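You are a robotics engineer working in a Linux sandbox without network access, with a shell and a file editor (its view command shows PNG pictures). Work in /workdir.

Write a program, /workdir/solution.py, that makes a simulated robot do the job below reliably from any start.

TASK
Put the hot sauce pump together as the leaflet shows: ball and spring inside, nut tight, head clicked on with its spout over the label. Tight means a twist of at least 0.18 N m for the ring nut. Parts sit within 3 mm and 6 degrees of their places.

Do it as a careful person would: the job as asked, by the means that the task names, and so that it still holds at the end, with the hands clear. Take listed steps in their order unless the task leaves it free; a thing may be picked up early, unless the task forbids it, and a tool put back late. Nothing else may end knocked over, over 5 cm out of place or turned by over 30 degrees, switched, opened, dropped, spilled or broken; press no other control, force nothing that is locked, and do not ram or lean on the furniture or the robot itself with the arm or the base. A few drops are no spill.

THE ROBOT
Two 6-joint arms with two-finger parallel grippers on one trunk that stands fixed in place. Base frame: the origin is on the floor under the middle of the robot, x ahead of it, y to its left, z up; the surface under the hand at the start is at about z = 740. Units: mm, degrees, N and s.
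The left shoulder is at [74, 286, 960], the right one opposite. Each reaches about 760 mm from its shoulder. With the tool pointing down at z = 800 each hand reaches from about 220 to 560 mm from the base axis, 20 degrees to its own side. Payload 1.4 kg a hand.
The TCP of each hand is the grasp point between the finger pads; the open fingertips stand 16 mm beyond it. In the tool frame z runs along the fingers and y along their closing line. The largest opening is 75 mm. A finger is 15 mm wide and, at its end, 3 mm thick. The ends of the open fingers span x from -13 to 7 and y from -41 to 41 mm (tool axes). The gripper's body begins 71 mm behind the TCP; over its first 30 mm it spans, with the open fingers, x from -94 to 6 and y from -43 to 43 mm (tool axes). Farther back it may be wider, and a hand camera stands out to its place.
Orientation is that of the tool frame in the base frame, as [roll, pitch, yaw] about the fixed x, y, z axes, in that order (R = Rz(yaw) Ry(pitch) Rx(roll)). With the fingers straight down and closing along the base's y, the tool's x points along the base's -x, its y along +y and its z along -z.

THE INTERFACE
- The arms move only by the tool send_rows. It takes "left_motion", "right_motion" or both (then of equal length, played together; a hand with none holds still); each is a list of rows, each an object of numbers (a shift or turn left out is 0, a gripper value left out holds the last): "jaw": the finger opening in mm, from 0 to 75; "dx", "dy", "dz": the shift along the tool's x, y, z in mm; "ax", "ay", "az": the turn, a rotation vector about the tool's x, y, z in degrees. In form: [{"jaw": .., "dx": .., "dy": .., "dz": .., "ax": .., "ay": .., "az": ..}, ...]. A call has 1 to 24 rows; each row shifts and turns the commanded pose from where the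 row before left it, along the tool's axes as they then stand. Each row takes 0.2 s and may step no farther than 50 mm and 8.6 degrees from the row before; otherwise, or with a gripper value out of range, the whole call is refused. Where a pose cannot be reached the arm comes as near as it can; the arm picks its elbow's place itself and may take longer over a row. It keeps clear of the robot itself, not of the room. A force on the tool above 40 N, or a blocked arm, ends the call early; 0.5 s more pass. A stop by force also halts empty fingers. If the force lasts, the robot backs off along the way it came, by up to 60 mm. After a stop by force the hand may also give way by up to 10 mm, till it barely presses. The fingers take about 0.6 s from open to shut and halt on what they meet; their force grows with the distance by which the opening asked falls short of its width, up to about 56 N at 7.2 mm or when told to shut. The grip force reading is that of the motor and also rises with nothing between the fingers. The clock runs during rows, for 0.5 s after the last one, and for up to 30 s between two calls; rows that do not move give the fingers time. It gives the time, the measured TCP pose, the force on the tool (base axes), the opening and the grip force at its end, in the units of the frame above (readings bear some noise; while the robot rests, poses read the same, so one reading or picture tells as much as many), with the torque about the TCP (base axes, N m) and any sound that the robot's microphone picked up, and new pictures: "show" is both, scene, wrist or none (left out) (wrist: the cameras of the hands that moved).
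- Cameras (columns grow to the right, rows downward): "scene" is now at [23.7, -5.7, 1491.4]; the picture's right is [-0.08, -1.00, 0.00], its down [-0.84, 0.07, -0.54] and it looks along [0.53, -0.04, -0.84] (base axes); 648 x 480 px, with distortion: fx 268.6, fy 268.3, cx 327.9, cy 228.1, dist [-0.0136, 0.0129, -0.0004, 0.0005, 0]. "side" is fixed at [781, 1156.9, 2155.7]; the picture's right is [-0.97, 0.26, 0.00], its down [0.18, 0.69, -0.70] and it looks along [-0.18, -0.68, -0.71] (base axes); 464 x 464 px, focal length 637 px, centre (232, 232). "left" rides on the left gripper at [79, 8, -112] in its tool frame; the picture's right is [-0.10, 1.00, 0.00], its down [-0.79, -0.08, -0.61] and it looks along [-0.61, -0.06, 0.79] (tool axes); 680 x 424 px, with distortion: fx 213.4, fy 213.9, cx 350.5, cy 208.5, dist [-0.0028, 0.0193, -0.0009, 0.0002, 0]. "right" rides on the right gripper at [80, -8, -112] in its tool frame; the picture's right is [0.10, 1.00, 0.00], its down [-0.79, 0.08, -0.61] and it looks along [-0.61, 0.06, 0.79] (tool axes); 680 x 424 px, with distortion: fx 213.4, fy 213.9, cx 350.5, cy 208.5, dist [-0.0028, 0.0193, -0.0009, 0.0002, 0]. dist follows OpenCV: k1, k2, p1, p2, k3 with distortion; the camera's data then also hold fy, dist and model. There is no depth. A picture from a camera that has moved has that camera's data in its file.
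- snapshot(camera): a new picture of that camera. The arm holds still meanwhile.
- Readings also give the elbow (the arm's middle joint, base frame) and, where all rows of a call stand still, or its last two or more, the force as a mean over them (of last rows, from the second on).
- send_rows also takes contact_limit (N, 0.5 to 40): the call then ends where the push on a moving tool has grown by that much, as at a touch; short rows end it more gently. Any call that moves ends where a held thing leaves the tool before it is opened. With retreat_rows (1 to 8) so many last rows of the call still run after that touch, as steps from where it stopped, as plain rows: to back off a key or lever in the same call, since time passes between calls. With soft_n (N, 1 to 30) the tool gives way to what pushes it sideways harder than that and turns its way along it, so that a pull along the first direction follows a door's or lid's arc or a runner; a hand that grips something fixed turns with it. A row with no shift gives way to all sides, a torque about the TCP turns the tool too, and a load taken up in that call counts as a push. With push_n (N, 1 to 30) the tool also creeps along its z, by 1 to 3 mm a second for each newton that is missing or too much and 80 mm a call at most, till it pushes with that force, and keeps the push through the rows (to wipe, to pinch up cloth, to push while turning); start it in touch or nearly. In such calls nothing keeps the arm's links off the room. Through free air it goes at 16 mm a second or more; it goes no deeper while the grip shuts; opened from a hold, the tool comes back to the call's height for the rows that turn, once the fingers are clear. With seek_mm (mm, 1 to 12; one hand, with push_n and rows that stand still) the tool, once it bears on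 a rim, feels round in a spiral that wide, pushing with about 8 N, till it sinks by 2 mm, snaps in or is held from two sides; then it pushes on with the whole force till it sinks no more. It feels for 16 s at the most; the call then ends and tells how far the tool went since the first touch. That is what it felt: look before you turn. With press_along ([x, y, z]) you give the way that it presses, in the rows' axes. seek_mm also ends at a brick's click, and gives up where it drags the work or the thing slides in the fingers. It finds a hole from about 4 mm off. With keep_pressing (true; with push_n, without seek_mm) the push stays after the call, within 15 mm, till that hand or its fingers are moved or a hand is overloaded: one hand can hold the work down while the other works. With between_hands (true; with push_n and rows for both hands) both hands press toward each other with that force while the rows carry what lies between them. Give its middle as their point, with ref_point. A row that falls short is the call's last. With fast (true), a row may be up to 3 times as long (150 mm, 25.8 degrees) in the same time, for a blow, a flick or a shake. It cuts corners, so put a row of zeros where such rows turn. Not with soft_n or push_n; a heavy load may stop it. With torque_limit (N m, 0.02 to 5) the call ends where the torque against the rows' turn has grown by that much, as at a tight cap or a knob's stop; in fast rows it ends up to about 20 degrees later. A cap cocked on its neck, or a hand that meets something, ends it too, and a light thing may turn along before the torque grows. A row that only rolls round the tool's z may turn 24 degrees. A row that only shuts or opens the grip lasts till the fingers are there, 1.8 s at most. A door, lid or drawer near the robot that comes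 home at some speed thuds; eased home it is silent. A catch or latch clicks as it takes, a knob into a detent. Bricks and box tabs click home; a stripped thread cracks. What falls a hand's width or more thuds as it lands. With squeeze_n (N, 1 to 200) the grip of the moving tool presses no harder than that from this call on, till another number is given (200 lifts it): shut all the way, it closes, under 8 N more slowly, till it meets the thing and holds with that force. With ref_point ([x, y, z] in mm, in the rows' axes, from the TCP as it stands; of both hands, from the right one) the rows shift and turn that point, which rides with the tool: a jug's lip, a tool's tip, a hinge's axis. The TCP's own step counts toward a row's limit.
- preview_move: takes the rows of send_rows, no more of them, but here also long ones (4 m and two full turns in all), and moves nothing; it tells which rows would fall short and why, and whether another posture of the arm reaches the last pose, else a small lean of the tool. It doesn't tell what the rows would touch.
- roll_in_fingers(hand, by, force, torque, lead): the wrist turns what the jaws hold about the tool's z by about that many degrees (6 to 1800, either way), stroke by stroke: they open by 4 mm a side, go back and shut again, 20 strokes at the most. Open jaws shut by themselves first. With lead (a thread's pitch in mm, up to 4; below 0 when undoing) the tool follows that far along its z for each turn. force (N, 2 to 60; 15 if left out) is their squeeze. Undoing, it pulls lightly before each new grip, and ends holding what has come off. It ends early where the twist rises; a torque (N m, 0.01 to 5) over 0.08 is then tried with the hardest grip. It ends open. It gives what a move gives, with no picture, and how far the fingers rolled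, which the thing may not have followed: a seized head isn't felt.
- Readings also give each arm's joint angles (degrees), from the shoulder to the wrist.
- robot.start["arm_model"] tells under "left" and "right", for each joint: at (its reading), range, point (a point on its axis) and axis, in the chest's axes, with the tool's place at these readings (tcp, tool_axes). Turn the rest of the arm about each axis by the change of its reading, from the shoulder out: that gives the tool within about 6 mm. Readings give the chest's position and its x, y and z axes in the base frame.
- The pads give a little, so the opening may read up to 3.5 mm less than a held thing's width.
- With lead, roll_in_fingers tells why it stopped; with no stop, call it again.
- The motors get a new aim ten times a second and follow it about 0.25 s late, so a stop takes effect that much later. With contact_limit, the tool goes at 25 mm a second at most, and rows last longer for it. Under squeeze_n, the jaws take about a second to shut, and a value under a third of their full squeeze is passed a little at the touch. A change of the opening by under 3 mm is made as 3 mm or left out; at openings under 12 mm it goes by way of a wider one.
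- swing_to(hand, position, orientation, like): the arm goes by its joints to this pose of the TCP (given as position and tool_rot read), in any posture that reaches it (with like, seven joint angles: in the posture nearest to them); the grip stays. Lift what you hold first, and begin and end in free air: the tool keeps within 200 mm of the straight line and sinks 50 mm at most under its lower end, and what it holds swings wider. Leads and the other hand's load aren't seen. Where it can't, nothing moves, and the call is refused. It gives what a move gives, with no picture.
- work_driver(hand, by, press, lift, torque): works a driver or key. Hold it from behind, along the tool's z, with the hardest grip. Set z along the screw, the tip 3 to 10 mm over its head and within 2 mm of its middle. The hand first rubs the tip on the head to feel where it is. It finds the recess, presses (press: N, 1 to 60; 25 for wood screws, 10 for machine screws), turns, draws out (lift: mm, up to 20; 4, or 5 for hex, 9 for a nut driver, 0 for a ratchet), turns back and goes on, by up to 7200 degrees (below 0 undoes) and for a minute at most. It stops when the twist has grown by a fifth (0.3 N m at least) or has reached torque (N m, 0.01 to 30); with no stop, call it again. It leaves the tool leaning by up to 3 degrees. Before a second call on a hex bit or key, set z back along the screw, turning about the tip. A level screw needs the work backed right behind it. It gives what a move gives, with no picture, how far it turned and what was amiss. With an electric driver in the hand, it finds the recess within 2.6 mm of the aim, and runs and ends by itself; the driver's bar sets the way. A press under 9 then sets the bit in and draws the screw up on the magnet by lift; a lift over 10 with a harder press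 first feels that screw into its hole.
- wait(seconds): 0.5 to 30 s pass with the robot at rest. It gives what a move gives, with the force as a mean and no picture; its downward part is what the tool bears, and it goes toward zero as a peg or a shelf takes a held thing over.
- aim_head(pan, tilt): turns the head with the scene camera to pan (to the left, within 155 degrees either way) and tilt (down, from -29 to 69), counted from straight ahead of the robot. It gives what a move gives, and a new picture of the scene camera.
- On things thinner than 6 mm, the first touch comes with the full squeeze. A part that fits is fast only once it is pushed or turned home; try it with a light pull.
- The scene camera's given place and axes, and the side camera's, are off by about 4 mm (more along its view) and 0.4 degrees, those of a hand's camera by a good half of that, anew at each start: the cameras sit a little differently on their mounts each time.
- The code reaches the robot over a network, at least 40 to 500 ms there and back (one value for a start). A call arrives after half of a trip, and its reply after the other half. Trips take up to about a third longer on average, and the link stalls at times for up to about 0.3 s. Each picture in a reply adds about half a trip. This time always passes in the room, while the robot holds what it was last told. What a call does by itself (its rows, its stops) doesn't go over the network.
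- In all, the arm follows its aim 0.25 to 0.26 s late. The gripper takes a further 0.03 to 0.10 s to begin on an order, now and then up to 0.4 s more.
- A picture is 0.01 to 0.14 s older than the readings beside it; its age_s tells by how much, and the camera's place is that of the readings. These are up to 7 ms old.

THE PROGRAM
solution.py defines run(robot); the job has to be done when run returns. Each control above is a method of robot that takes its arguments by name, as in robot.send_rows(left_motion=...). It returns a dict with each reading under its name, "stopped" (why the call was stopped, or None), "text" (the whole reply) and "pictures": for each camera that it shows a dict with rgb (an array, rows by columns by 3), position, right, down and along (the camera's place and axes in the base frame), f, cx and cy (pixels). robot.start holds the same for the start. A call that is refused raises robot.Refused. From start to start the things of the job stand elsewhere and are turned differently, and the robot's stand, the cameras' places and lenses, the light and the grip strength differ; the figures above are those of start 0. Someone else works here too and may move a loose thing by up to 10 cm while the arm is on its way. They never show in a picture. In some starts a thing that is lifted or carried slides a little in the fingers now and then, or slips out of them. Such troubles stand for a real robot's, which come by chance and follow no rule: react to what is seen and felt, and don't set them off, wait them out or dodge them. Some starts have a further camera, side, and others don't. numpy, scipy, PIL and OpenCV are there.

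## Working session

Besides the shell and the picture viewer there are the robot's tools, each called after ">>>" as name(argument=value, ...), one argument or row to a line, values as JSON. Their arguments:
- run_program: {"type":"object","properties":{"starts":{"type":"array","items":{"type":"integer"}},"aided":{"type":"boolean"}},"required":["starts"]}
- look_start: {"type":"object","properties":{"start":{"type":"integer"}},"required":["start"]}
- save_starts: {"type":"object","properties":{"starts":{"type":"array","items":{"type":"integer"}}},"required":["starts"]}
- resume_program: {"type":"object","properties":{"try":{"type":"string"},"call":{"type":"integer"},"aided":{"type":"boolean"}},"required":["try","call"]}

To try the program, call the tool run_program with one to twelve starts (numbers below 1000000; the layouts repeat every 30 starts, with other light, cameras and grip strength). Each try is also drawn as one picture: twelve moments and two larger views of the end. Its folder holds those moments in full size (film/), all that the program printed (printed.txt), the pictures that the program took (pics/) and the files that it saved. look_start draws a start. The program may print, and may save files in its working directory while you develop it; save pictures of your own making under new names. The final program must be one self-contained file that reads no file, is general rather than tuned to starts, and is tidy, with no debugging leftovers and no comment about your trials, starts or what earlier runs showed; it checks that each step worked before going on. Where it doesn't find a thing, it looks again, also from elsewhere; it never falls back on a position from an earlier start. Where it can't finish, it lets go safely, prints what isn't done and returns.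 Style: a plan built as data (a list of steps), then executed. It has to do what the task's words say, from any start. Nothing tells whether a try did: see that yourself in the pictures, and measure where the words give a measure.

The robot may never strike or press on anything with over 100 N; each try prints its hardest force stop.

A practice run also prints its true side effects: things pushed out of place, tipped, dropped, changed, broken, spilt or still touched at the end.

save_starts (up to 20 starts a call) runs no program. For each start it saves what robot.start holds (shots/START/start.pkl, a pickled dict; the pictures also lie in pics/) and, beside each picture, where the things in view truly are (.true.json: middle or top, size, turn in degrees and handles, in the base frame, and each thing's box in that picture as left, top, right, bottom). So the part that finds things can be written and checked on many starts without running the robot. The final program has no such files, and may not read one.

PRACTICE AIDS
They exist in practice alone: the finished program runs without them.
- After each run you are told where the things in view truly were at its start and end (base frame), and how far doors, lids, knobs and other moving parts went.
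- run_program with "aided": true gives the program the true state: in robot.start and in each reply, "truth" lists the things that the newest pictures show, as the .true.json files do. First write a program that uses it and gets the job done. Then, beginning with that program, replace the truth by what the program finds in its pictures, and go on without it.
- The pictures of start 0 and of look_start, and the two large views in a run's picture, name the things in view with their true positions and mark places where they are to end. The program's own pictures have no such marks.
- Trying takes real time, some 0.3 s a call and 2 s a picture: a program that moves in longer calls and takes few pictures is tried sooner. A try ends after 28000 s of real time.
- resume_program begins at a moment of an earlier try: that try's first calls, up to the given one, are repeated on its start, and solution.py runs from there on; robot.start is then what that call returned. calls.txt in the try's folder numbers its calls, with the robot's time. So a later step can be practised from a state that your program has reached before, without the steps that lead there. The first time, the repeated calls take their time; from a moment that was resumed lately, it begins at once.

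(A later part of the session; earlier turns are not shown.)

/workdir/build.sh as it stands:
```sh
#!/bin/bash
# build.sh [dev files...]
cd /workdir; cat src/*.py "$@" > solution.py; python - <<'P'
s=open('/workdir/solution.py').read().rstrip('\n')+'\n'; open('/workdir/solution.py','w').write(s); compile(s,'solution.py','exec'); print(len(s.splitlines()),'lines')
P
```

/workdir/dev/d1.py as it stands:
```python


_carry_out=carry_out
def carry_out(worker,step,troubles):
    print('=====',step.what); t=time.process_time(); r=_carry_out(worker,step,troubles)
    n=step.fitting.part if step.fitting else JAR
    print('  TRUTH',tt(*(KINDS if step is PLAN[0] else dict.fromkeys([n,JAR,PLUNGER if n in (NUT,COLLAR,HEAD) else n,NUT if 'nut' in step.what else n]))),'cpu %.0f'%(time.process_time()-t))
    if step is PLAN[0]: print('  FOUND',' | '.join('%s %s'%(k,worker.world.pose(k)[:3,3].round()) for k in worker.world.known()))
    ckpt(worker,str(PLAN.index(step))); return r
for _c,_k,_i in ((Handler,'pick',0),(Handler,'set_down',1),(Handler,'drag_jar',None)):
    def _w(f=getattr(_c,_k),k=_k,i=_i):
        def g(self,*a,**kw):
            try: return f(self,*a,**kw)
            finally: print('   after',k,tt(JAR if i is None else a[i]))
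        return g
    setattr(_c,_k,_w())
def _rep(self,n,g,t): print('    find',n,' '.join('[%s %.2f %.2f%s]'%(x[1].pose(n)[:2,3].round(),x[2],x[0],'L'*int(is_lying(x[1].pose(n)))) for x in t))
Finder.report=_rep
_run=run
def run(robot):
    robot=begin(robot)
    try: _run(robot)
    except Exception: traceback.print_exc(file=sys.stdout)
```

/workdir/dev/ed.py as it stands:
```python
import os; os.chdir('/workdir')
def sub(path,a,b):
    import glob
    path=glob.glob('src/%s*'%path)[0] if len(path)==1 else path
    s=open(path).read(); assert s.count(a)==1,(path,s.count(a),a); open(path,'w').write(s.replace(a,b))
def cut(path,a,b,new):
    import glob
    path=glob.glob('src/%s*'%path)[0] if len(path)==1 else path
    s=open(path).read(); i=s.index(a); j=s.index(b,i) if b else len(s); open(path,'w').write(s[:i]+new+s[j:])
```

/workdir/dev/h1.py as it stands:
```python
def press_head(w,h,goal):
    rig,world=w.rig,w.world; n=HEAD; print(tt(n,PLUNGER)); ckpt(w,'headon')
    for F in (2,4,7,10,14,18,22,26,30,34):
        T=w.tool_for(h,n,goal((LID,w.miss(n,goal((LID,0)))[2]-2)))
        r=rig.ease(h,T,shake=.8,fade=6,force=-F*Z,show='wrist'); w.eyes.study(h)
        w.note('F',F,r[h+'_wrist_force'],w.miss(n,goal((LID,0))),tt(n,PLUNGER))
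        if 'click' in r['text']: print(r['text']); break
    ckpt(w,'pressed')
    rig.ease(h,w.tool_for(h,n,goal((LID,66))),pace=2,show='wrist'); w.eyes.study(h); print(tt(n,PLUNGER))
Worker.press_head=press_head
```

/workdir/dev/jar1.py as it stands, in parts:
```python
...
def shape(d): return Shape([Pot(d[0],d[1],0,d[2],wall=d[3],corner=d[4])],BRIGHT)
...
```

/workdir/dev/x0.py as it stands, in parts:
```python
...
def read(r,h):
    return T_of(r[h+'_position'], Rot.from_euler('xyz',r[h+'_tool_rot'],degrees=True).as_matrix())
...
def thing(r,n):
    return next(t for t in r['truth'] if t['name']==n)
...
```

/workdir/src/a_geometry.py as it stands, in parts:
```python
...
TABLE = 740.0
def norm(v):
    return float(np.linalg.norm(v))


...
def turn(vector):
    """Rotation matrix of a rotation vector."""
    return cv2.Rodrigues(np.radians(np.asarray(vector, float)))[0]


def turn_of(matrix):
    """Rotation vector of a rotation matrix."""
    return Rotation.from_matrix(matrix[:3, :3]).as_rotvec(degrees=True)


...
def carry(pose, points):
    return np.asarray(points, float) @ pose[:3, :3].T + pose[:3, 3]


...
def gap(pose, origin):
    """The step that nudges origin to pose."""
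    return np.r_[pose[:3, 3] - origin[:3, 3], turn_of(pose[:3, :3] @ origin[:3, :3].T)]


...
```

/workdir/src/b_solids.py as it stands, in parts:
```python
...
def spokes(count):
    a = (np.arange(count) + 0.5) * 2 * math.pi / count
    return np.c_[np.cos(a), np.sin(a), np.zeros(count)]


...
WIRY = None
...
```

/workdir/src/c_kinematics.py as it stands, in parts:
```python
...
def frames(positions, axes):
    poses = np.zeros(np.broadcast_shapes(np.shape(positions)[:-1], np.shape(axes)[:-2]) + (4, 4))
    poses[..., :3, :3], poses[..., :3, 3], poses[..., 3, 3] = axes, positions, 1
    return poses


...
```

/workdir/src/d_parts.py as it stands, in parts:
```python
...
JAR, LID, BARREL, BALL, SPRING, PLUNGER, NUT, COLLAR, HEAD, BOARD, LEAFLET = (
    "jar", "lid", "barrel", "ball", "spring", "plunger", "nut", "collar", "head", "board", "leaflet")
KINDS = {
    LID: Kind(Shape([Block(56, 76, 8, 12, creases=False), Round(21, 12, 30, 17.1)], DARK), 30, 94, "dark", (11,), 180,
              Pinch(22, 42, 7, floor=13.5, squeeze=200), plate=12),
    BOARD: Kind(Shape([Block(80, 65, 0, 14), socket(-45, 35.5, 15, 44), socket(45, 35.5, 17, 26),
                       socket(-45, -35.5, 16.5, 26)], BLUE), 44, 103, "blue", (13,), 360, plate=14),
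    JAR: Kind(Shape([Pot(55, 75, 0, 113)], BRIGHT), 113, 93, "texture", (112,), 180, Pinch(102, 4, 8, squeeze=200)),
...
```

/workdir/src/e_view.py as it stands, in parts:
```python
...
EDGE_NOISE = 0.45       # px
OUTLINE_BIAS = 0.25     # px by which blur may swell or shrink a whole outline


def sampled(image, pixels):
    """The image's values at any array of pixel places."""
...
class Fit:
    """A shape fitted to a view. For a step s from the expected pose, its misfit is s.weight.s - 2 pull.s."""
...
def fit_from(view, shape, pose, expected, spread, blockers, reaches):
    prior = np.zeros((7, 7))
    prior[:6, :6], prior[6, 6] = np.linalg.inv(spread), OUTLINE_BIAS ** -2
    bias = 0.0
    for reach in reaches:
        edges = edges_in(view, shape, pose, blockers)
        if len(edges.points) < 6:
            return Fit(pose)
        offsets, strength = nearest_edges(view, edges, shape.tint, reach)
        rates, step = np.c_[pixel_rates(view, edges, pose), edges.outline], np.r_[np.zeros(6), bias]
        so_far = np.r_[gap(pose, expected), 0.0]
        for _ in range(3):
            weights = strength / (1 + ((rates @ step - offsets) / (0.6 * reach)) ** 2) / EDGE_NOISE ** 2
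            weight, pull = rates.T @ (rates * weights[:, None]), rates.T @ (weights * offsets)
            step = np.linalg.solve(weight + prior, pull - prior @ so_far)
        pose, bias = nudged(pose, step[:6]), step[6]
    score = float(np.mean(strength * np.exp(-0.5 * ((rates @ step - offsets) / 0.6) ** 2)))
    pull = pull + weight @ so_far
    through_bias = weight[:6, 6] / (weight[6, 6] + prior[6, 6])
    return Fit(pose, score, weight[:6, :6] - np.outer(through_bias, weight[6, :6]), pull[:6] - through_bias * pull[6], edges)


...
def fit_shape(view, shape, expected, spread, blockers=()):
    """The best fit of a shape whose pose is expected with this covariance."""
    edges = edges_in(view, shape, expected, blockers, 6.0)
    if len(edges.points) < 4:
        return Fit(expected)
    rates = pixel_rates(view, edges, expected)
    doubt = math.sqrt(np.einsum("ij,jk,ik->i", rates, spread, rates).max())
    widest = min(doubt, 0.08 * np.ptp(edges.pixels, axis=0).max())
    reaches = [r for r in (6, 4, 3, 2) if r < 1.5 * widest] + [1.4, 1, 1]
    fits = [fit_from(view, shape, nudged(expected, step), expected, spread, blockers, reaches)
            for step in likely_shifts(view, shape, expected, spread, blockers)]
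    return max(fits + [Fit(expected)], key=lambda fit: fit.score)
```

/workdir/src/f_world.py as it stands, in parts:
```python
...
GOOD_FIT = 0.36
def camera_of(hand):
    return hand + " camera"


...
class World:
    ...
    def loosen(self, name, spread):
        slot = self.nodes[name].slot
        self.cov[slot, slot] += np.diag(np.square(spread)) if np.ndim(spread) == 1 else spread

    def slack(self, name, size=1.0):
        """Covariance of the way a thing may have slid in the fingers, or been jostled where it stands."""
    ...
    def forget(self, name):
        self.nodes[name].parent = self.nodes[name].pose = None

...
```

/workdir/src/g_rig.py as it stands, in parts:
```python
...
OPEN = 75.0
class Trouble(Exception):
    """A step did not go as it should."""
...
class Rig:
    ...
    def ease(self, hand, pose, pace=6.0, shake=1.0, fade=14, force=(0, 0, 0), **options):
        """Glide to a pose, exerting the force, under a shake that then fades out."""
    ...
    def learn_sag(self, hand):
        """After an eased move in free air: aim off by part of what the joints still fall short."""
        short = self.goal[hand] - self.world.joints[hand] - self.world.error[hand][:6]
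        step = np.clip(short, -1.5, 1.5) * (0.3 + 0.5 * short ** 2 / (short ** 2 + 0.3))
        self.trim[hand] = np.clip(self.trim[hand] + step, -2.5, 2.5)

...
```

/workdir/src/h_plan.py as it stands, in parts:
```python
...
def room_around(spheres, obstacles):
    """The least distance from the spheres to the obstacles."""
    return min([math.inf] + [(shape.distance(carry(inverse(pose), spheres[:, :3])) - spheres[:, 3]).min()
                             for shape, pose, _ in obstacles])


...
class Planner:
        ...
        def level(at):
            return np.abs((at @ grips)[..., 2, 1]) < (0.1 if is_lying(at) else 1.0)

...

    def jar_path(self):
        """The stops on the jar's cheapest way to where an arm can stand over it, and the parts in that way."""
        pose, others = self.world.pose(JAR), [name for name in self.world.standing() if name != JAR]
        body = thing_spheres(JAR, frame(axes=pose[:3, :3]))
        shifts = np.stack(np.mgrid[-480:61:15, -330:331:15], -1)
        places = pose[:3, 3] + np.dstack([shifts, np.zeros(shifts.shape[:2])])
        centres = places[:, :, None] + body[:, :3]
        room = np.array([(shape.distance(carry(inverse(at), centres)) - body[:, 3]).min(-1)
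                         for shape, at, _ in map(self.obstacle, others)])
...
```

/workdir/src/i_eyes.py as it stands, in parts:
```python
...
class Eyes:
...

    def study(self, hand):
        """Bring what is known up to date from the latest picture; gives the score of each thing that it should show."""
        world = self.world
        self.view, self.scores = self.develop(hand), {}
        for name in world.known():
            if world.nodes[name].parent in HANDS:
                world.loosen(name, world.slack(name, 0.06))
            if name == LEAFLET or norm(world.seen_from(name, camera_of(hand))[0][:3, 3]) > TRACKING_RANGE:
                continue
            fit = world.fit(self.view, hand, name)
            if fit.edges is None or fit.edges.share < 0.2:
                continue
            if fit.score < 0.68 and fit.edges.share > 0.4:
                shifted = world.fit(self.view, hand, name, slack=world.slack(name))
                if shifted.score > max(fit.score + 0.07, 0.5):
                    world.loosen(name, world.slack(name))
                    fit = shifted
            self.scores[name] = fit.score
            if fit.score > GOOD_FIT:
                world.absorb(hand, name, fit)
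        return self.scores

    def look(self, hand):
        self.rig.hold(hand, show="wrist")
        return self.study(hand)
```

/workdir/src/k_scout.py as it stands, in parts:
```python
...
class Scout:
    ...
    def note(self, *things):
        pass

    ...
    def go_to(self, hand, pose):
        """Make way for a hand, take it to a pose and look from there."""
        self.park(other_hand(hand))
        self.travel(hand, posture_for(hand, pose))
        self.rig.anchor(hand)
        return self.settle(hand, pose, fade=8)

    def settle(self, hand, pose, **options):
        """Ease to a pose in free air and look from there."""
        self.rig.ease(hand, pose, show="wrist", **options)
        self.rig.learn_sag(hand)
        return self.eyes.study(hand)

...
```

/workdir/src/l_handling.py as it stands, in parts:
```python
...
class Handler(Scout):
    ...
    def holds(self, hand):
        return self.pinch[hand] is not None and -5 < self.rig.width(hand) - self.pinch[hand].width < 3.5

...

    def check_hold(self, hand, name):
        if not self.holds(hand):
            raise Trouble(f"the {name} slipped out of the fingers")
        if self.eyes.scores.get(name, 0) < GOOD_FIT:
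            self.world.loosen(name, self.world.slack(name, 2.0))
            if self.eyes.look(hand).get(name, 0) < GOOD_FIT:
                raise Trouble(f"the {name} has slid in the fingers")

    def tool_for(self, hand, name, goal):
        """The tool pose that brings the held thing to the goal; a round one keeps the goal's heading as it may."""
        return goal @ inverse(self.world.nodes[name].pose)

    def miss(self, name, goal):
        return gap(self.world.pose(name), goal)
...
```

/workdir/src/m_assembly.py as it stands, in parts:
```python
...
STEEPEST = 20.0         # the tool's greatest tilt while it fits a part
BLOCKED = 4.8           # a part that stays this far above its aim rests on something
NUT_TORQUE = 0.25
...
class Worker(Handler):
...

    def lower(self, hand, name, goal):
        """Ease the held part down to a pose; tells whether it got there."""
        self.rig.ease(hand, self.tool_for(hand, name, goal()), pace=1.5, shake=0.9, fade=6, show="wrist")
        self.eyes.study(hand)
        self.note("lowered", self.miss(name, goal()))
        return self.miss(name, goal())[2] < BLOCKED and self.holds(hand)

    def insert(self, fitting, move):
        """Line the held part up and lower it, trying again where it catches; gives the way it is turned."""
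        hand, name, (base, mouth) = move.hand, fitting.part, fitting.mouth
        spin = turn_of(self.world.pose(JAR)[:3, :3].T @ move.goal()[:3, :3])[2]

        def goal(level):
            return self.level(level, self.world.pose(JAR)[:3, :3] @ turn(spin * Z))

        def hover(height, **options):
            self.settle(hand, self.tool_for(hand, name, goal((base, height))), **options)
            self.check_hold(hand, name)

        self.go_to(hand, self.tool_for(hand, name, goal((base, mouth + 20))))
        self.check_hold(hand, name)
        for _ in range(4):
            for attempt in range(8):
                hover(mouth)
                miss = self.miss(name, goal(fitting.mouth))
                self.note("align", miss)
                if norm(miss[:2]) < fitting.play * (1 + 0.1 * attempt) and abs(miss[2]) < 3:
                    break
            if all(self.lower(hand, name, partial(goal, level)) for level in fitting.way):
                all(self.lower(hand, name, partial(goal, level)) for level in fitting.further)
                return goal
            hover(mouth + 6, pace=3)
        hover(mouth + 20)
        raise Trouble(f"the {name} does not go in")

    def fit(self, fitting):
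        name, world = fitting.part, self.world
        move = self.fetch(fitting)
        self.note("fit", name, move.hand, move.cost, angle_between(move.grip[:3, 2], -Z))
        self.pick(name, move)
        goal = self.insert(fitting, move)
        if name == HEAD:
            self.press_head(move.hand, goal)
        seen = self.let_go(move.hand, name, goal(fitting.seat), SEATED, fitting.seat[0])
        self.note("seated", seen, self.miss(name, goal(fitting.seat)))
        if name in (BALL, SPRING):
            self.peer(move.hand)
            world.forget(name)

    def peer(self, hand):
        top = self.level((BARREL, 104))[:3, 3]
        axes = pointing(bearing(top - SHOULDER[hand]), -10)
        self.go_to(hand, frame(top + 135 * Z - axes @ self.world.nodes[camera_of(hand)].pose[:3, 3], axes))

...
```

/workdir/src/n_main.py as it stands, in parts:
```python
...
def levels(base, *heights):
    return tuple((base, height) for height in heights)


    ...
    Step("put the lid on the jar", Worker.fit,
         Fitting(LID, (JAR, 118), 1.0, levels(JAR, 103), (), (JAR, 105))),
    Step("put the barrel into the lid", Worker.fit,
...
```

View /workdir/v/a.png

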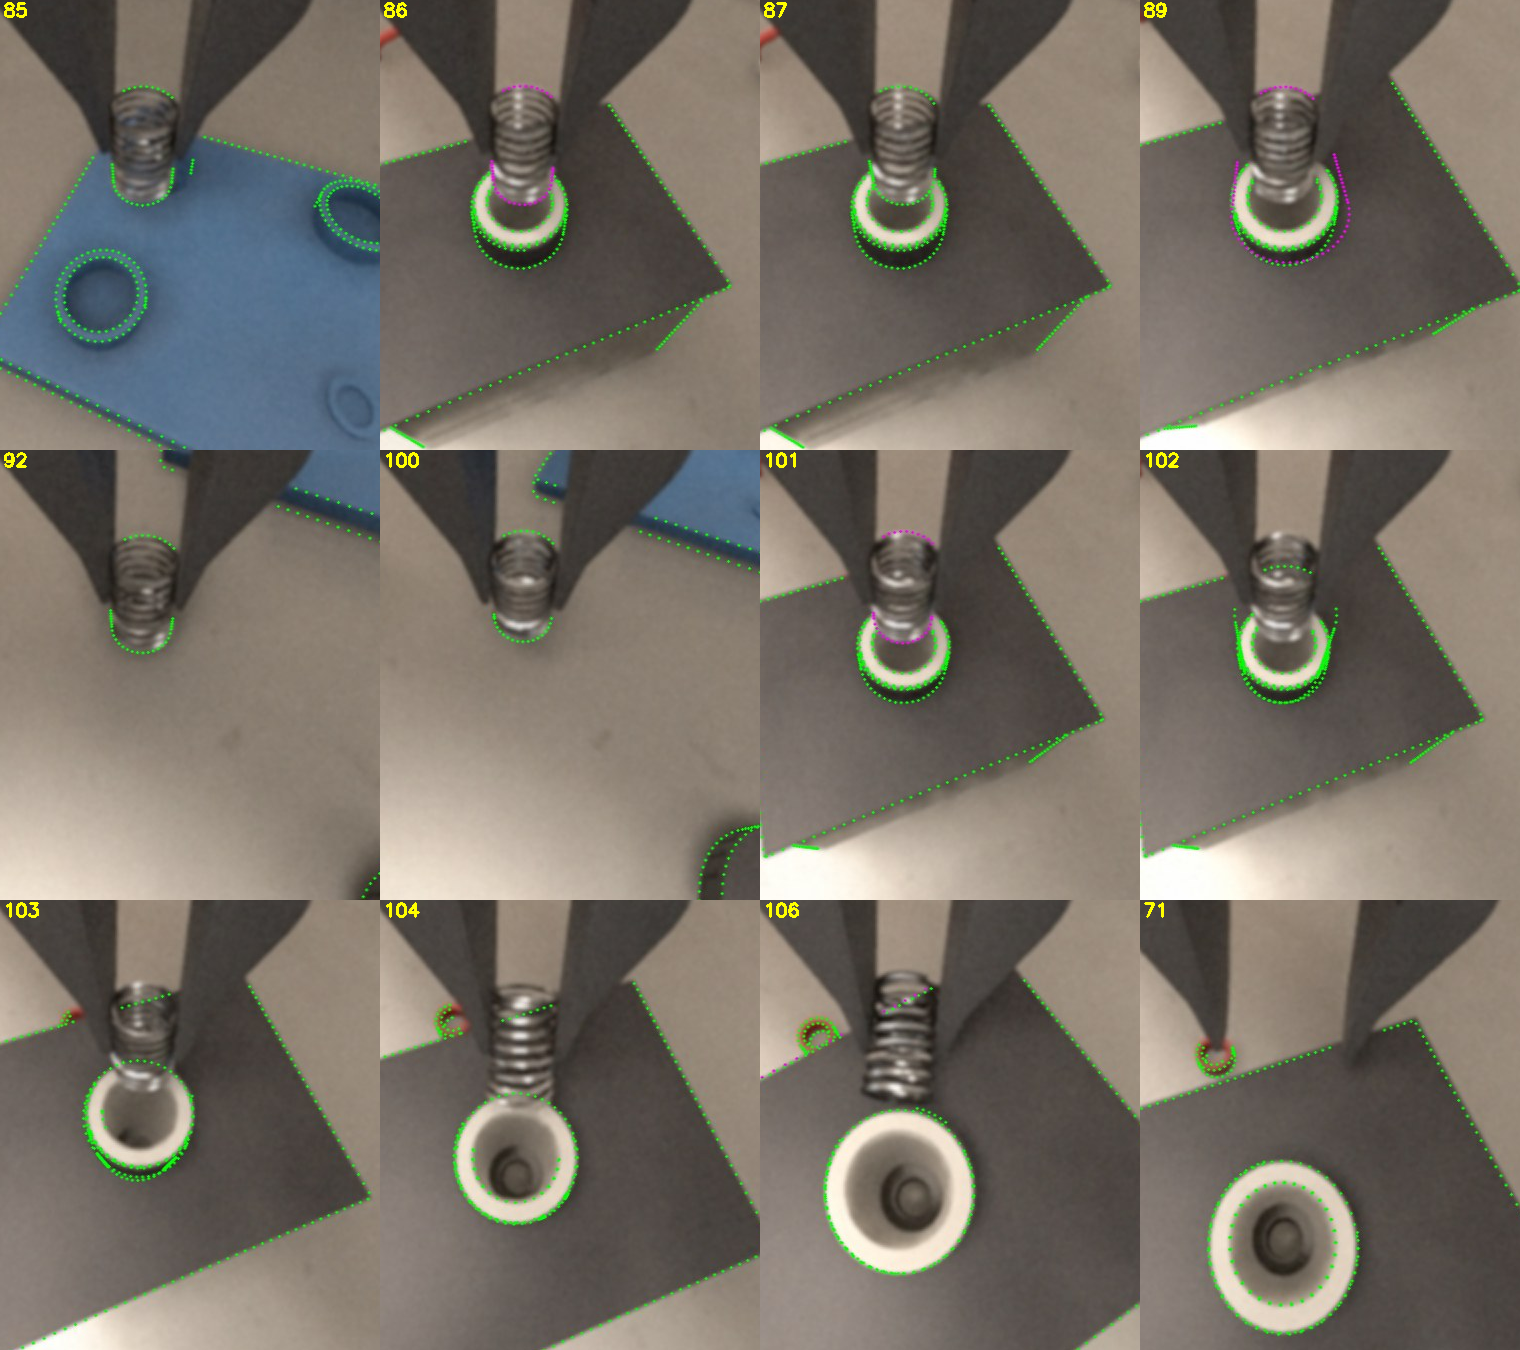

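```bash
cd /workdir && python - <<'E'
exec(open('/workdir/dev/ed.py').read())
sub('e','''prior[:6, :6], prior[6, 6] = np.linalg.inv(spread), OUTLINE_BIAS ** -2''','''prior[:6, :6], prior[6, 6] = np.linalg.inv(spread), (WIRY_BIAS if shape.tint is WIRY else OUTLINE_BIAS) ** -2''')
sub('e','''a whole outline
''','''a whole outline
WIRY_BIAS = 2.0         # the same for an outline of texture
FARFETCHED = 6.0        # standard deviations from the expected pose beyond which a fit is not believed
''')
sub('e','''    score = float(np.mean(strength''','''    if gap(pose, expected) @ prior[:6, :6] @ gap(pose, expected) > FARFETCHED ** 2:
        return Fit(expected, edges=edges)
    score = float(np.mean(strength''')
sub('e','''    return max(fits + [Fit(expected)], key=lambda fit: fit.score)''','''    return max(fits + [Fit(expected, edges=edges)], key=lambda fit: fit.score)''')
sub('i','''    def study(self, hand):''','''    def study(self, hand, ignore=None):''')
sub('i','if name == LEAFLET or','if name in (LEAFLET, ignore) or')
sub('k','''    def settle(self, hand, pose, **options):''','''    def settle(self, hand, pose, ignore=None, **options):''')
sub('k','''        self.rig.learn_sag(hand)
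        return self.eyes.study(hand)''','''        self.rig.learn_sag(hand)
        return self.eyes.study(hand, ignore)''')
cut('l','    def check_hold(','    def tool_for(','''    def check_hold(self, hand, name):
        if not self.holds(hand):
            raise Trouble(f"the {name} slipped out of the fingers")

    def inspect(self, hand, name):
        """Make sure that the latest picture, or another, shows how the held thing sits in the fingers."""
        self.check_hold(hand, name)
        if self.eyes.scores.get(name, 0) < GOOD_FIT and name != BALL:
            self.world.loosen(name, self.world.slack(name, 1.5))
            if self.eyes.look(hand).get(name, 0) < GOOD_FIT:
                raise Trouble(f"the {name} has slid in the fingers")

''')
sub('l','''The tool pose that brings the held thing to the goal; a round one keeps the goal's heading as it may."""''','''The tool pose that brings the held thing to the goal."""''')
sub('h','''    def jar_path(''','''    def vantage(self, hand, name, tool):
        """A tool pose near this one at which the hand's camera has bare table behind the held thing."""
        nodes, obstacles, kind = self.world.nodes, self.obstacles(), KINDS[name]
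        tools = frames(tool[:3, 3] + np.concatenate([r * spokes(12) for r in (50, 90, 130)]), tool[:3, :3])
        costs = self.costs(hand, tools, 0, OPEN, obstacles)
        for i, pose in enumerate(tools):
            eye, middle = (pose @ nodes[camera_of(hand)].pose)[:3, 3], carry(pose @ nodes[name].pose, kind.height / 2 * Z)
            stretch = np.linspace(1, (eye[2] - TABLE) / (eye[2] - middle[2]), 12)[:, None]
            sight = np.c_[eye + stretch * (middle - eye), stretch * min(kind.radius + 6, 30)]
            costs[i] += norm(pose[:3, 3] - tool[:3, 3]) / 40 - min(room_around(sight, obstacles), 0) / 2
        return tools[costs.argmin()] if np.isfinite(costs.min()) else tool

    def jar_path(''')
cut('m','    def lower(','    def fit(','''    def lower(self, hand, name, goal):
        """Ease the held part down to a pose; tells whether it got there."""
        self.rig.ease(hand, self.tool_for(hand, name, goal()), pace=1.5, shake=0.9, fade=6, show="wrist")
        self.eyes.study(hand, name if name in FAINT else None)
        self.check_hold(hand, name)
        self.note("lowered", self.miss(name, goal()))
        return self.miss(name, goal())[2] < BLOCKED

    def insert(self, fitting, move):
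        """Line the held part up and lower it, trying again where it catches; gives its pose at any level."""
        hand, name, (base, mouth) = move.hand, fitting.part, fitting.mouth
        spin = turn_of(self.world.pose(JAR)[:3, :3].T @ move.goal()[:3, :3])[2]

        def goal(level):
            return self.level(level, self.world.pose(JAR)[:3, :3] @ turn(spin * Z))

        def tool(above):
            return self.tool_for(hand, name, goal((base, mouth + above)))

        def hover(above, **options):
            self.settle(hand, tool(above), name if name in FAINT else None, **options)
            self.check_hold(hand, name)

        for _ in range(3):
            self.go_to(hand, self.planner.vantage(hand, name, tool(25)))
            self.inspect(hand, name)
            hover(20, pace=10, fade=8)
            for attempt in range(8):
                hover(0)
                miss = self.miss(name, goal(fitting.mouth))
                self.note("align", miss)
                if norm(miss[:2]) < fitting.play * (1 + 0.1 * attempt) and abs(miss[2]) < 3:
                    break
            if all(self.lower(hand, name, partial(goal, level)) for level in fitting.way):
                all(self.lower(hand, name, partial(goal, level)) for level in fitting.further)
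                return goal
            hover(25, pace=3)
        raise Trouble(f"the {name} does not go in")

''')
sub('m','BLOCKED = 4.8 ','FAINT = (BALL, SPRING)  # parts whose outline is lost against the barrel\nBLOCKED = 5.2 ')
sub('m','''        if name in (BALL, SPRING):
            self.peer(move.hand)
            world.forget(name)''','''        if name in FAINT:
            world.forget(name)
        if name in (BARREL, BALL, SPRING):
            self.peer(move.hand)
            self.note("peered")''')
sub('n','levels(JAR, 103)','levels(JAR, 104)')
E
./build.sh dev/hook.py dev/d1.py dev/h1.py
```

```text
2214 lines
```

>>> run_program(
  starts=[0,4],
  aided=true,
)

```text
start 0: the program ran to its end; ended at 1540 s after 430 calls; force stops 0; side effects: none; picture: runs/020_start0/film.png
truly, at the start (base frame, mm): steel sauce jar middle [456.0, -98.0, 796.0], turned -112.0 degrees; pump lid middle [542.0, 109.0, 755.0], turned -93.0 degrees; pump barrel middle [659.0, -187.0, 792.0], turned -21.0 degrees; pump spring middle [558.0, -310.0, 774.0], turned -128.0 degrees; pump plunger middle [664.0, -69.0, 780.0], turned -120.0 degrees; portion collar middle [360.0, 44.0, 747.0], turned -41.0 degrees; ring nut middle [320.0, -330.0, 750.0], turned 137.0 degrees; spout head middle [432.0, 227.0, 754.0], turned -85.0 degrees; drying board middle [536.0, -291.0, 762.0], turned -99.0 degrees
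truly, at the end (base frame, mm): steel sauce jar middle [324.0, -63.0, 796.0], turned -115.0 degrees; pump lid middle [323.0, -63.0, 860.0], turned -115.0 degrees; pump barrel middle [323.0, -63.0, 826.0], turned 5.0 degrees; pump spring middle [323.0, -64.0, 825.0], turned -96.0 degrees; pump plunger middle [322.0, -62.0, 886.0], turned -97.0 degrees; portion collar middle [322.0, -63.0, 889.0], turned -6.0 degrees; ring nut middle [323.0, -63.0, 871.0], turned -157.0 degrees; spout head middle [281.0, -46.0, 908.0], turned -114.0 degrees; drying board middle [536.0, -291.0, 762.0], turned -99.0 degrees

start 4: the program ran to its end; ended at 789 s after 296 calls; force stops 0; side effects: none; picture: runs/020_start4/film.png
truly, at the start (base frame, mm): steel sauce jar middle [346.0, -123.0, 796.0], turned 90.0 degrees; pump lid middle [429.0, 75.0, 755.0], turned -80.0 degrees; pump barrel middle [603.0, 16.0, 792.0], turned 9.0 degrees; valve ball middle [354.0, -239.0, 747.0], turned 27.0 degrees; pump spring middle [592.0, -144.0, 760.0], turned 52.0 degrees; pump plunger middle [399.0, -29.0, 780.0], turned 169.0 degrees; portion collar middle [506.0, -52.0, 747.0], turned -179.0 degrees; ring nut middle [423.0, -511.0, 750.0], turned 74.0 degrees; spout head middle [583.0, 296.0, 754.0], turned 8.0 degrees; drying board middle [470.0, -280.0, 762.0], turned -90.0 degrees
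truly, at the end (base frame, mm): steel sauce jar middle [346.0, -123.0, 796.0], turned 90.0 degrees; pump lid middle [429.0, 75.0, 755.0], turned -80.0 degrees; pump barrel middle [603.0, 16.0, 792.0], turned 9.0 degrees; pump spring middle [592.0, -144.0, 760.0], turned 52.0 degrees; pump plunger middle [399.0, -29.0, 780.0], turned 169.0 degrees; portion collar middle [506.0, -52.0, 747.0], turned -179.0 degrees; ring nut middle [423.0, -511.0, 750.0], turned 74.0 degrees; spout head middle [583.0, 296.0, 754.0], turned 8.0 degrees; drying board middle [470.0, -280.0, 762.0], turned -90.0 degrees
```

```bash
cd /workdir && ls && ls dev src && wc -l src/*.py && cat build.sh && cat dev/lg.sh
```

```text
bak
build.sh
dev
pics
runs
shots
solution.py
src
start0
tab.py
v
dev:
base.py
bl.py
cal0.py
cfg.py
cr.py
crops.py
d1.py
dims.py
dims2.py
ed.py
err.pkl
errfit.py
fall.sh
fd.py
fingers.py
h1.py
hook.py
jar1.py
kinfit.py
lg.sh
lib.py
m1.py
m2.py
meas.py
meas2.py
mos.py
ov.py
pall.sh
pd.py
pl.py
plot.py
r.py
s1.py
s2.py
sl.py
spr.py
stiff.py
t1.py
top.py
tp.py
x0.py

src:
a_geometry.py
b_solids.py
c_kinematics.py
d_parts.py
e_view.py
f_world.py
g_rig.py
h_plan.py
i_eyes.py
j_find.py
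k_scout.py
l_handling.py
m_assembly.py
n_main.py
    92 src/a_geometry.py
   221 src/b_solids.py
   132 src/c_kinematics.py
    65 src/d_parts.py
   195 src/e_view.py
   167 src/f_world.py
   134 src/g_rig.py
   314 src/h_plan.py
    57 src/i_eyes.py
   200 src/j_find.py
   133 src/k_scout.py
   189 src/l_handling.py
   149 src/m_assembly.py
    63 src/n_main.py
  2111 total
#!/bin/bash
# build.sh [dev files...]
cd /workdir; cat src/*.py "$@" > solution.py; python - <<'P'
s=open('/workdir/solution.py').read().rstrip('\n')+'\n'; open('/workdir/solution.py','w').write(s); compile(s,'solution.py','exec'); print(len(s.splitlines()),'lines')
P
# lg.sh run start [from-regex] [to-regex]
f=$(ls -d /workdir/runs/$1_start$2)/out.txt
sed -n "/${3:-.}/,/${4:-ZZZZ}/p" $f | sed -E 's/  +/ /g; s/\[ /[/g' | grep -v '^CKPT' | cut -c1-${W:-200}
```

```bash
cd /workdir && bash dev/lg.sh 020 4 | cut -c1-260 | head -150
```

```text
===== find the parts
 pic 1 l 
 pic 2 l 
 pic 3 l 
 pic 4 l 
 pic 5 l 
 pic 6 l 
 pic 7 r 
 pic 8 r 
 pic 9 r 
 pic 10 r 
 pic 11 r 
 pic 12 r 
 find lid [[428. 78.] 0.71 0.71] [[451. 72.] 0.51 0.28] [[433. 60.] 0.49 0.30] [[431. 73.] 0.48 0.30]
 find board [[470. -273.] 0.85 0.47] [[471. -274.] 0.84 0.54] [[475. -291.] 0.62 0.24] [[456. -287.] 0.62 0.28]
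 find jar [[345. -120.] 0.65 0.76]
 [22 53s] label vote 0.1297005129544466
 find nut [[431. -506.] 0.86 0.74]
 find head [[567. 351.] 0.73 0.67]
 find collar [[504. -44.] 0.73 0.69] [[499. -53.] 0.68 0.38L] [[503. -39.] 0.68 0.37L] [[493. -47.] 0.68 0.39L]
 find barrel [[190. -213.] 0.32 0.17] [[190. -168.] 0.30 0.14] [[586. -603.] 0.29 0.12] [[757. -597.] 0.28 0.15] [[545. -145.] 0.41 0.17L] [[645. -119.] 0.41 0.18L] [[641. -86.] 0.39 0.19L]
 find plunger [[398. -23.] 0.55 0.66] [[190. -252.] 0.46 0.25] [[190. -204.] 0.41 0.14] [[190. -171.] 0.41 0.15] [[198. -264.] 0.63 0.29L] [[190. -310.] 0.62 0.27L] [[190. -232.] 0.62 0.24L]
 find spring [[593. -135.] 0.61 0.65] [[188. -282.] 0.53 0.33] [[191. -201.] 0.44 0.23] [[189. -168.] 0.43 0.25] [[579. -143.] 0.67 0.38L] [[616. -128.] 0.67 0.39L] [[576. -132.] 0.62 0.29L]
 find ball [[354. -234.] 0.93 0.59] [[190. -270.] 0.63 0.23]
 pic 13 r board 0.64 ball 0.60
 pic 14 r board 0.70 jar 0.65 nut 0.79 collar 0.81 spring 0.58
 shifted jar 0.62->0.69 [6.95 3.17 7.85 -0.68 0.09 0.63]
 pic 15 r board 0.64 jar 0.69 collar 0.83 spring 0.36 ball 0.74
 pic 16 r board 0.62 spring 0.60
 shifted jar 0.00->0.69 [-2.43 -1.16 0.24 0.21 0.95 0.47]
 pic 17 r lid 0.72 board 0.70 jar 0.69 collar 0.73 spring 0.61
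 find barrel 
 pic 18 l 
 pic 19 l head 0.82
 pic 20 l lid 0.73
 pic 21 l lid 0.90 head 0.78 plunger 0.61
 pic 22 l lid 0.76 head 0.65 collar 0.71 plunger 0.64
 pic 23 l lid 0.74 head 0.72 collar 0.83 plunger 0.63
 pic 24 r nut 0.80
 pic 25 r board 0.64 nut 0.68 ball 0.60
 pic 26 r board 0.68 nut 0.75 ball 0.63
 pic 27 r board 0.62 jar 0.56 nut 0.70
 shifted ball 0.46->0.75 [-0.05 1.35 1.48 0. -0.15 0.13]
 pic 28 r board 0.69 jar 0.66 nut 0.79 collar 0.76 spring 0.55 ball 0.75
 pic 29 r lid 0.67 board 0.59 jar 0.69 collar 0.89 spring 0.61
 shifted ball 0.26->0.61 [1.44 -1.91 -1.49 -0. -0.01 0. ]
 pic 30 r lid 0.70 jar 0.64 collar 0.67 plunger 0.67 ball 0.61
 pic 31 r lid 0.72 board 0.67 jar 0.73 collar 0.61 plunger 0.67
 find barrel [[859. -285.] 0.29 0.17] [[859. -240.] 0.27 0.16] [[838. 363.] 0.26 0.21] [[859. -546.] 0.23 0.19] [[552. -19.] 0.30 0.18L] [[624. 75.] 0.29 0.13L] [[582. -23.] 0.29 0.13L]
find the parts: the barrel is nowhere to be seen
 pic 32 r lid 0.72 jar 0.78 collar 0.59 plunger 0.71
 pic 33 l 
 pic 34 l head 0.76
 pic 35 l lid 0.77 head 0.81 plunger 0.68
 pic 36 l 
 pic 37 l lid 0.82 jar 0.69 collar 0.69 plunger 0.70
 pic 38 l lid 0.82 jar 0.80 plunger 0.69
 pic 39 r nut 0.72 ball 0.64
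 pic 40 r board 0.68 nut 0.70
 pic 41 r board 0.65 jar 0.80 collar 0.70 plunger 0.57 spring 0.63
 pic 42 r jar 0.86 ball 0.72
 pic 43 r lid 0.70 jar 0.69 collar 0.81 plunger 0.67
 pic 44 r jar 0.80 plunger 0.61 ball 0.53
 find barrel [[190. -474.] 0.44 0.23] [[190. -183.] 0.33 0.14] [[574. -603.] 0.29 0.12] [[190. -277.] 0.36 0.27L] [[169. -222.] 0.36 0.25L] [[190. -170.] 0.35 0.23L]
 pic 45 r board 0.71 nut 0.77
 pic 46 r board 0.70 jar 0.60 nut 0.80 collar 0.82 spring 0.65
 shifted jar 0.61->0.70 [5.5 2.43 5.88 -0.44 0.1 0.54]
 pic 47 r board 0.63 jar 0.70 collar 0.79 spring 0.48 ball 0.75
 pic 48 r board 0.64 jar 0.81 collar 0.92 spring 0.73 ball 0.63
 pic 49 r board 0.63 spring 0.54
 find barrel 
 pic 50 l 
 pic 51 l head 0.85
 pic 52 l lid 0.73
 pic 53 l lid 0.88 head 0.79 plunger 0.69
 pic 54 l lid 0.76 head 0.70 collar 0.72 plunger 0.58
 pic 55 l lid 0.74 head 0.73 collar 0.85 plunger 0.67
 pic 56 r nut 0.81
 pic 57 r board 0.68 nut 0.79 ball 0.40
 pic 58 r board 0.64 nut 0.70 ball 0.00
 shifted spring 0.51->0.61 [-0.02 -2.01 -2.67 -0.01 -0.02 0.03]
 pic 59 r board 0.70 jar 0.62 nut 0.80 collar 0.80 spring 0.61 ball 0.73
 pic 60 r board 0.66 jar 0.75 collar 0.69 plunger 0.52 spring 0.64 ball 0.67
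 pic 61 r lid 0.71 board 0.59 jar 0.69 collar 0.90 spring 0.69
 pic 62 r lid 0.70 jar 0.66 collar 0.60 plunger 0.72 ball 0.33
 pic 63 r lid 0.73 board 0.67 jar 0.72 collar 0.61 plunger 0.66
 find barrel [[859. -270.] 0.28 0.15] [[859. -555.] 0.26 0.17] [[841. 363.] 0.25 0.21] [[499. 111.] 0.24 0.13] [[789. -660.] 0.35 0.22L] [[911. -660.] 0.35 0.00L] [[552. -19.] 0.30 0.17L]
find the parts: the barrel is nowhere to be seen
 pic 64 r lid 0.73 jar 0.77 collar 0.64 plunger 0.65
 pic 65 l 
 pic 66 l head 0.68
 pic 67 l lid 0.80 head 0.80 plunger 0.67
 pic 68 l 
 pic 69 l lid 0.81 jar 0.70 collar 0.68 plunger 0.68
 pic 70 l lid 0.84 jar 0.81 plunger 0.66
 pic 71 r nut 0.69 ball 0.62
 pic 72 r board 0.67 nut 0.71
 pic 73 r board 0.62 jar 0.81 collar 0.68 plunger 0.69 spring 0.59
 shifted ball 0.50->0.62 [1.15 -0.26 -0.61 -0. -0.09 0.04]
 pic 74 r jar 0.85 ball 0.62
 pic 75 r lid 0.70 jar 0.64 collar 0.81 plunger 0.64
 pic 76 r jar 0.81 plunger 0.64 ball 0.55
 find barrel [[190. -471.] 0.48 0.23] [[190. -280.] 0.36 0.28L] [[190. -173.] 0.35 0.23L] [[681. -12.] 0.28 0.23L]
 pic 77 r board 0.71 nut 0.79
 pic 78 r board 0.71 jar 0.62 nut 0.82 collar 0.82 spring 0.53
 shifted jar 0.60->0.73 [2.83 1.31 3.06 -0.24 -0.03 0.32]
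 pic 79 r board 0.63 jar 0.73 collar 0.76 spring 0.51 ball 0.76
 pic 80 r board 0.64 jar 0.78 collar 0.93 spring 0.75 ball 0.68
 pic 81 r board 0.63 spring 0.68
 find barrel [[306. -155.] 0.12 0.28L]
 pic 82 l 
 pic 83 l head 0.65
 pic 84 l lid 0.72
 pic 85 l lid 0.89 head 0.78 plunger 0.69
 pic 86 l lid 0.75 head 0.69 collar 0.73 plunger 0.63
 pic 87 l lid 0.73 head 0.74 collar 0.84 plunger 0.62
 pic 88 r nut 0.80
 shifted ball 0.43->0.67 [1.36 0.19 -0.64 -0.04 -0.02 0.1 ]
 pic 89 r board 0.67 nut 0.79 ball 0.67
 pic 90 r board 0.65 nut 0.70 ball 0.00
 shifted ball 0.45->0.87 [-0.33 1.43 1.53 0.01 -0.38 0.32]
 pic 91 r board 0.69 jar 0.64 nut 0.79 collar 0.83 spring 0.72 ball 0.87
 pic 92 r board 0.66 jar 0.76 collar 0.68 plunger 0.48 spring 0.69 ball 0.58
 pic 93 r lid 0.68 board 0.62 jar 0.72 collar 0.89 spring 0.70
 pic 94 r lid 0.70 jar 0.68 collar 0.68 plunger 0.73 ball 0.31
 pic 95 r lid 0.72 board 0.66 jar 0.74 collar 0.60 plunger 0.67
 find barrel [[859. -270.] 0.30 0.15] [[859. -555.] 0.27 0.16] [[859. -351.] 0.26 0.16] [[760. 294.] 0.23 0.04] [[804. -660.] 0.33 0.21L] [[911. -660.] 0.33 0.00L] [[555. -16.] 0.30 0.16L]
find the parts: the barrel is nowhere to be seen
 pic 96 r lid 0.72 jar 0.79 collar 0.59 plunger 0.70
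 pic 97 l 
 pic 98 l head 0.75
 pic 99 l lid 0.79 head 0.80 plunger 0.64
 pic 100 l 
 pic 101 l lid 0.82 jar 0.69 collar 0.69 plunger 0.69
 pic 102 l lid 0.82 jar 0.79 plunger 0.70
 pic 103 r nut 0.73 ball 0.58
 pic 104 r board 0.67 nut 0.71
 pic 105 r board 0.63 jar 0.80 collar 0.72 plunger 0.63 spring 0.62
 pic 106 r jar 0.85 ball 0.70
 pic 107 r lid 0.69 jar 0.65 collar 0.82 plunger 0.63
 pic 108 r jar 0.80 plunger 0.63 ball 0.51
 find barrel [[190. -471.] 0.42 0.23] [[190. -180.] 0.31 0.14] [[571. -606.] 0.29 0.12] [[529. -603.] 0.29 0.13] [[190. -295.] 0.37 0.25L] [[190. -203.] 0.36 0.24L] [[190. -173.] 0.36 0.26L]
 pic 109 r board 0.71 nut 0.77
 pic 110 r board 0.71 jar 0.64 nut 0.82 collar 0.81 spring 0.61
 pic 111 r board 0.63 jar 0.64 collar 0.68 spring 0.38 ball 0.74
 pic 112 r board 0.63 jar 0.76 collar 0.91 spring 0.76 ball 0.77
 pic 113 r board 0.63 spring 0.59
 find barrel 
 pic 114 l 
 pic 115 l head 0.84
```

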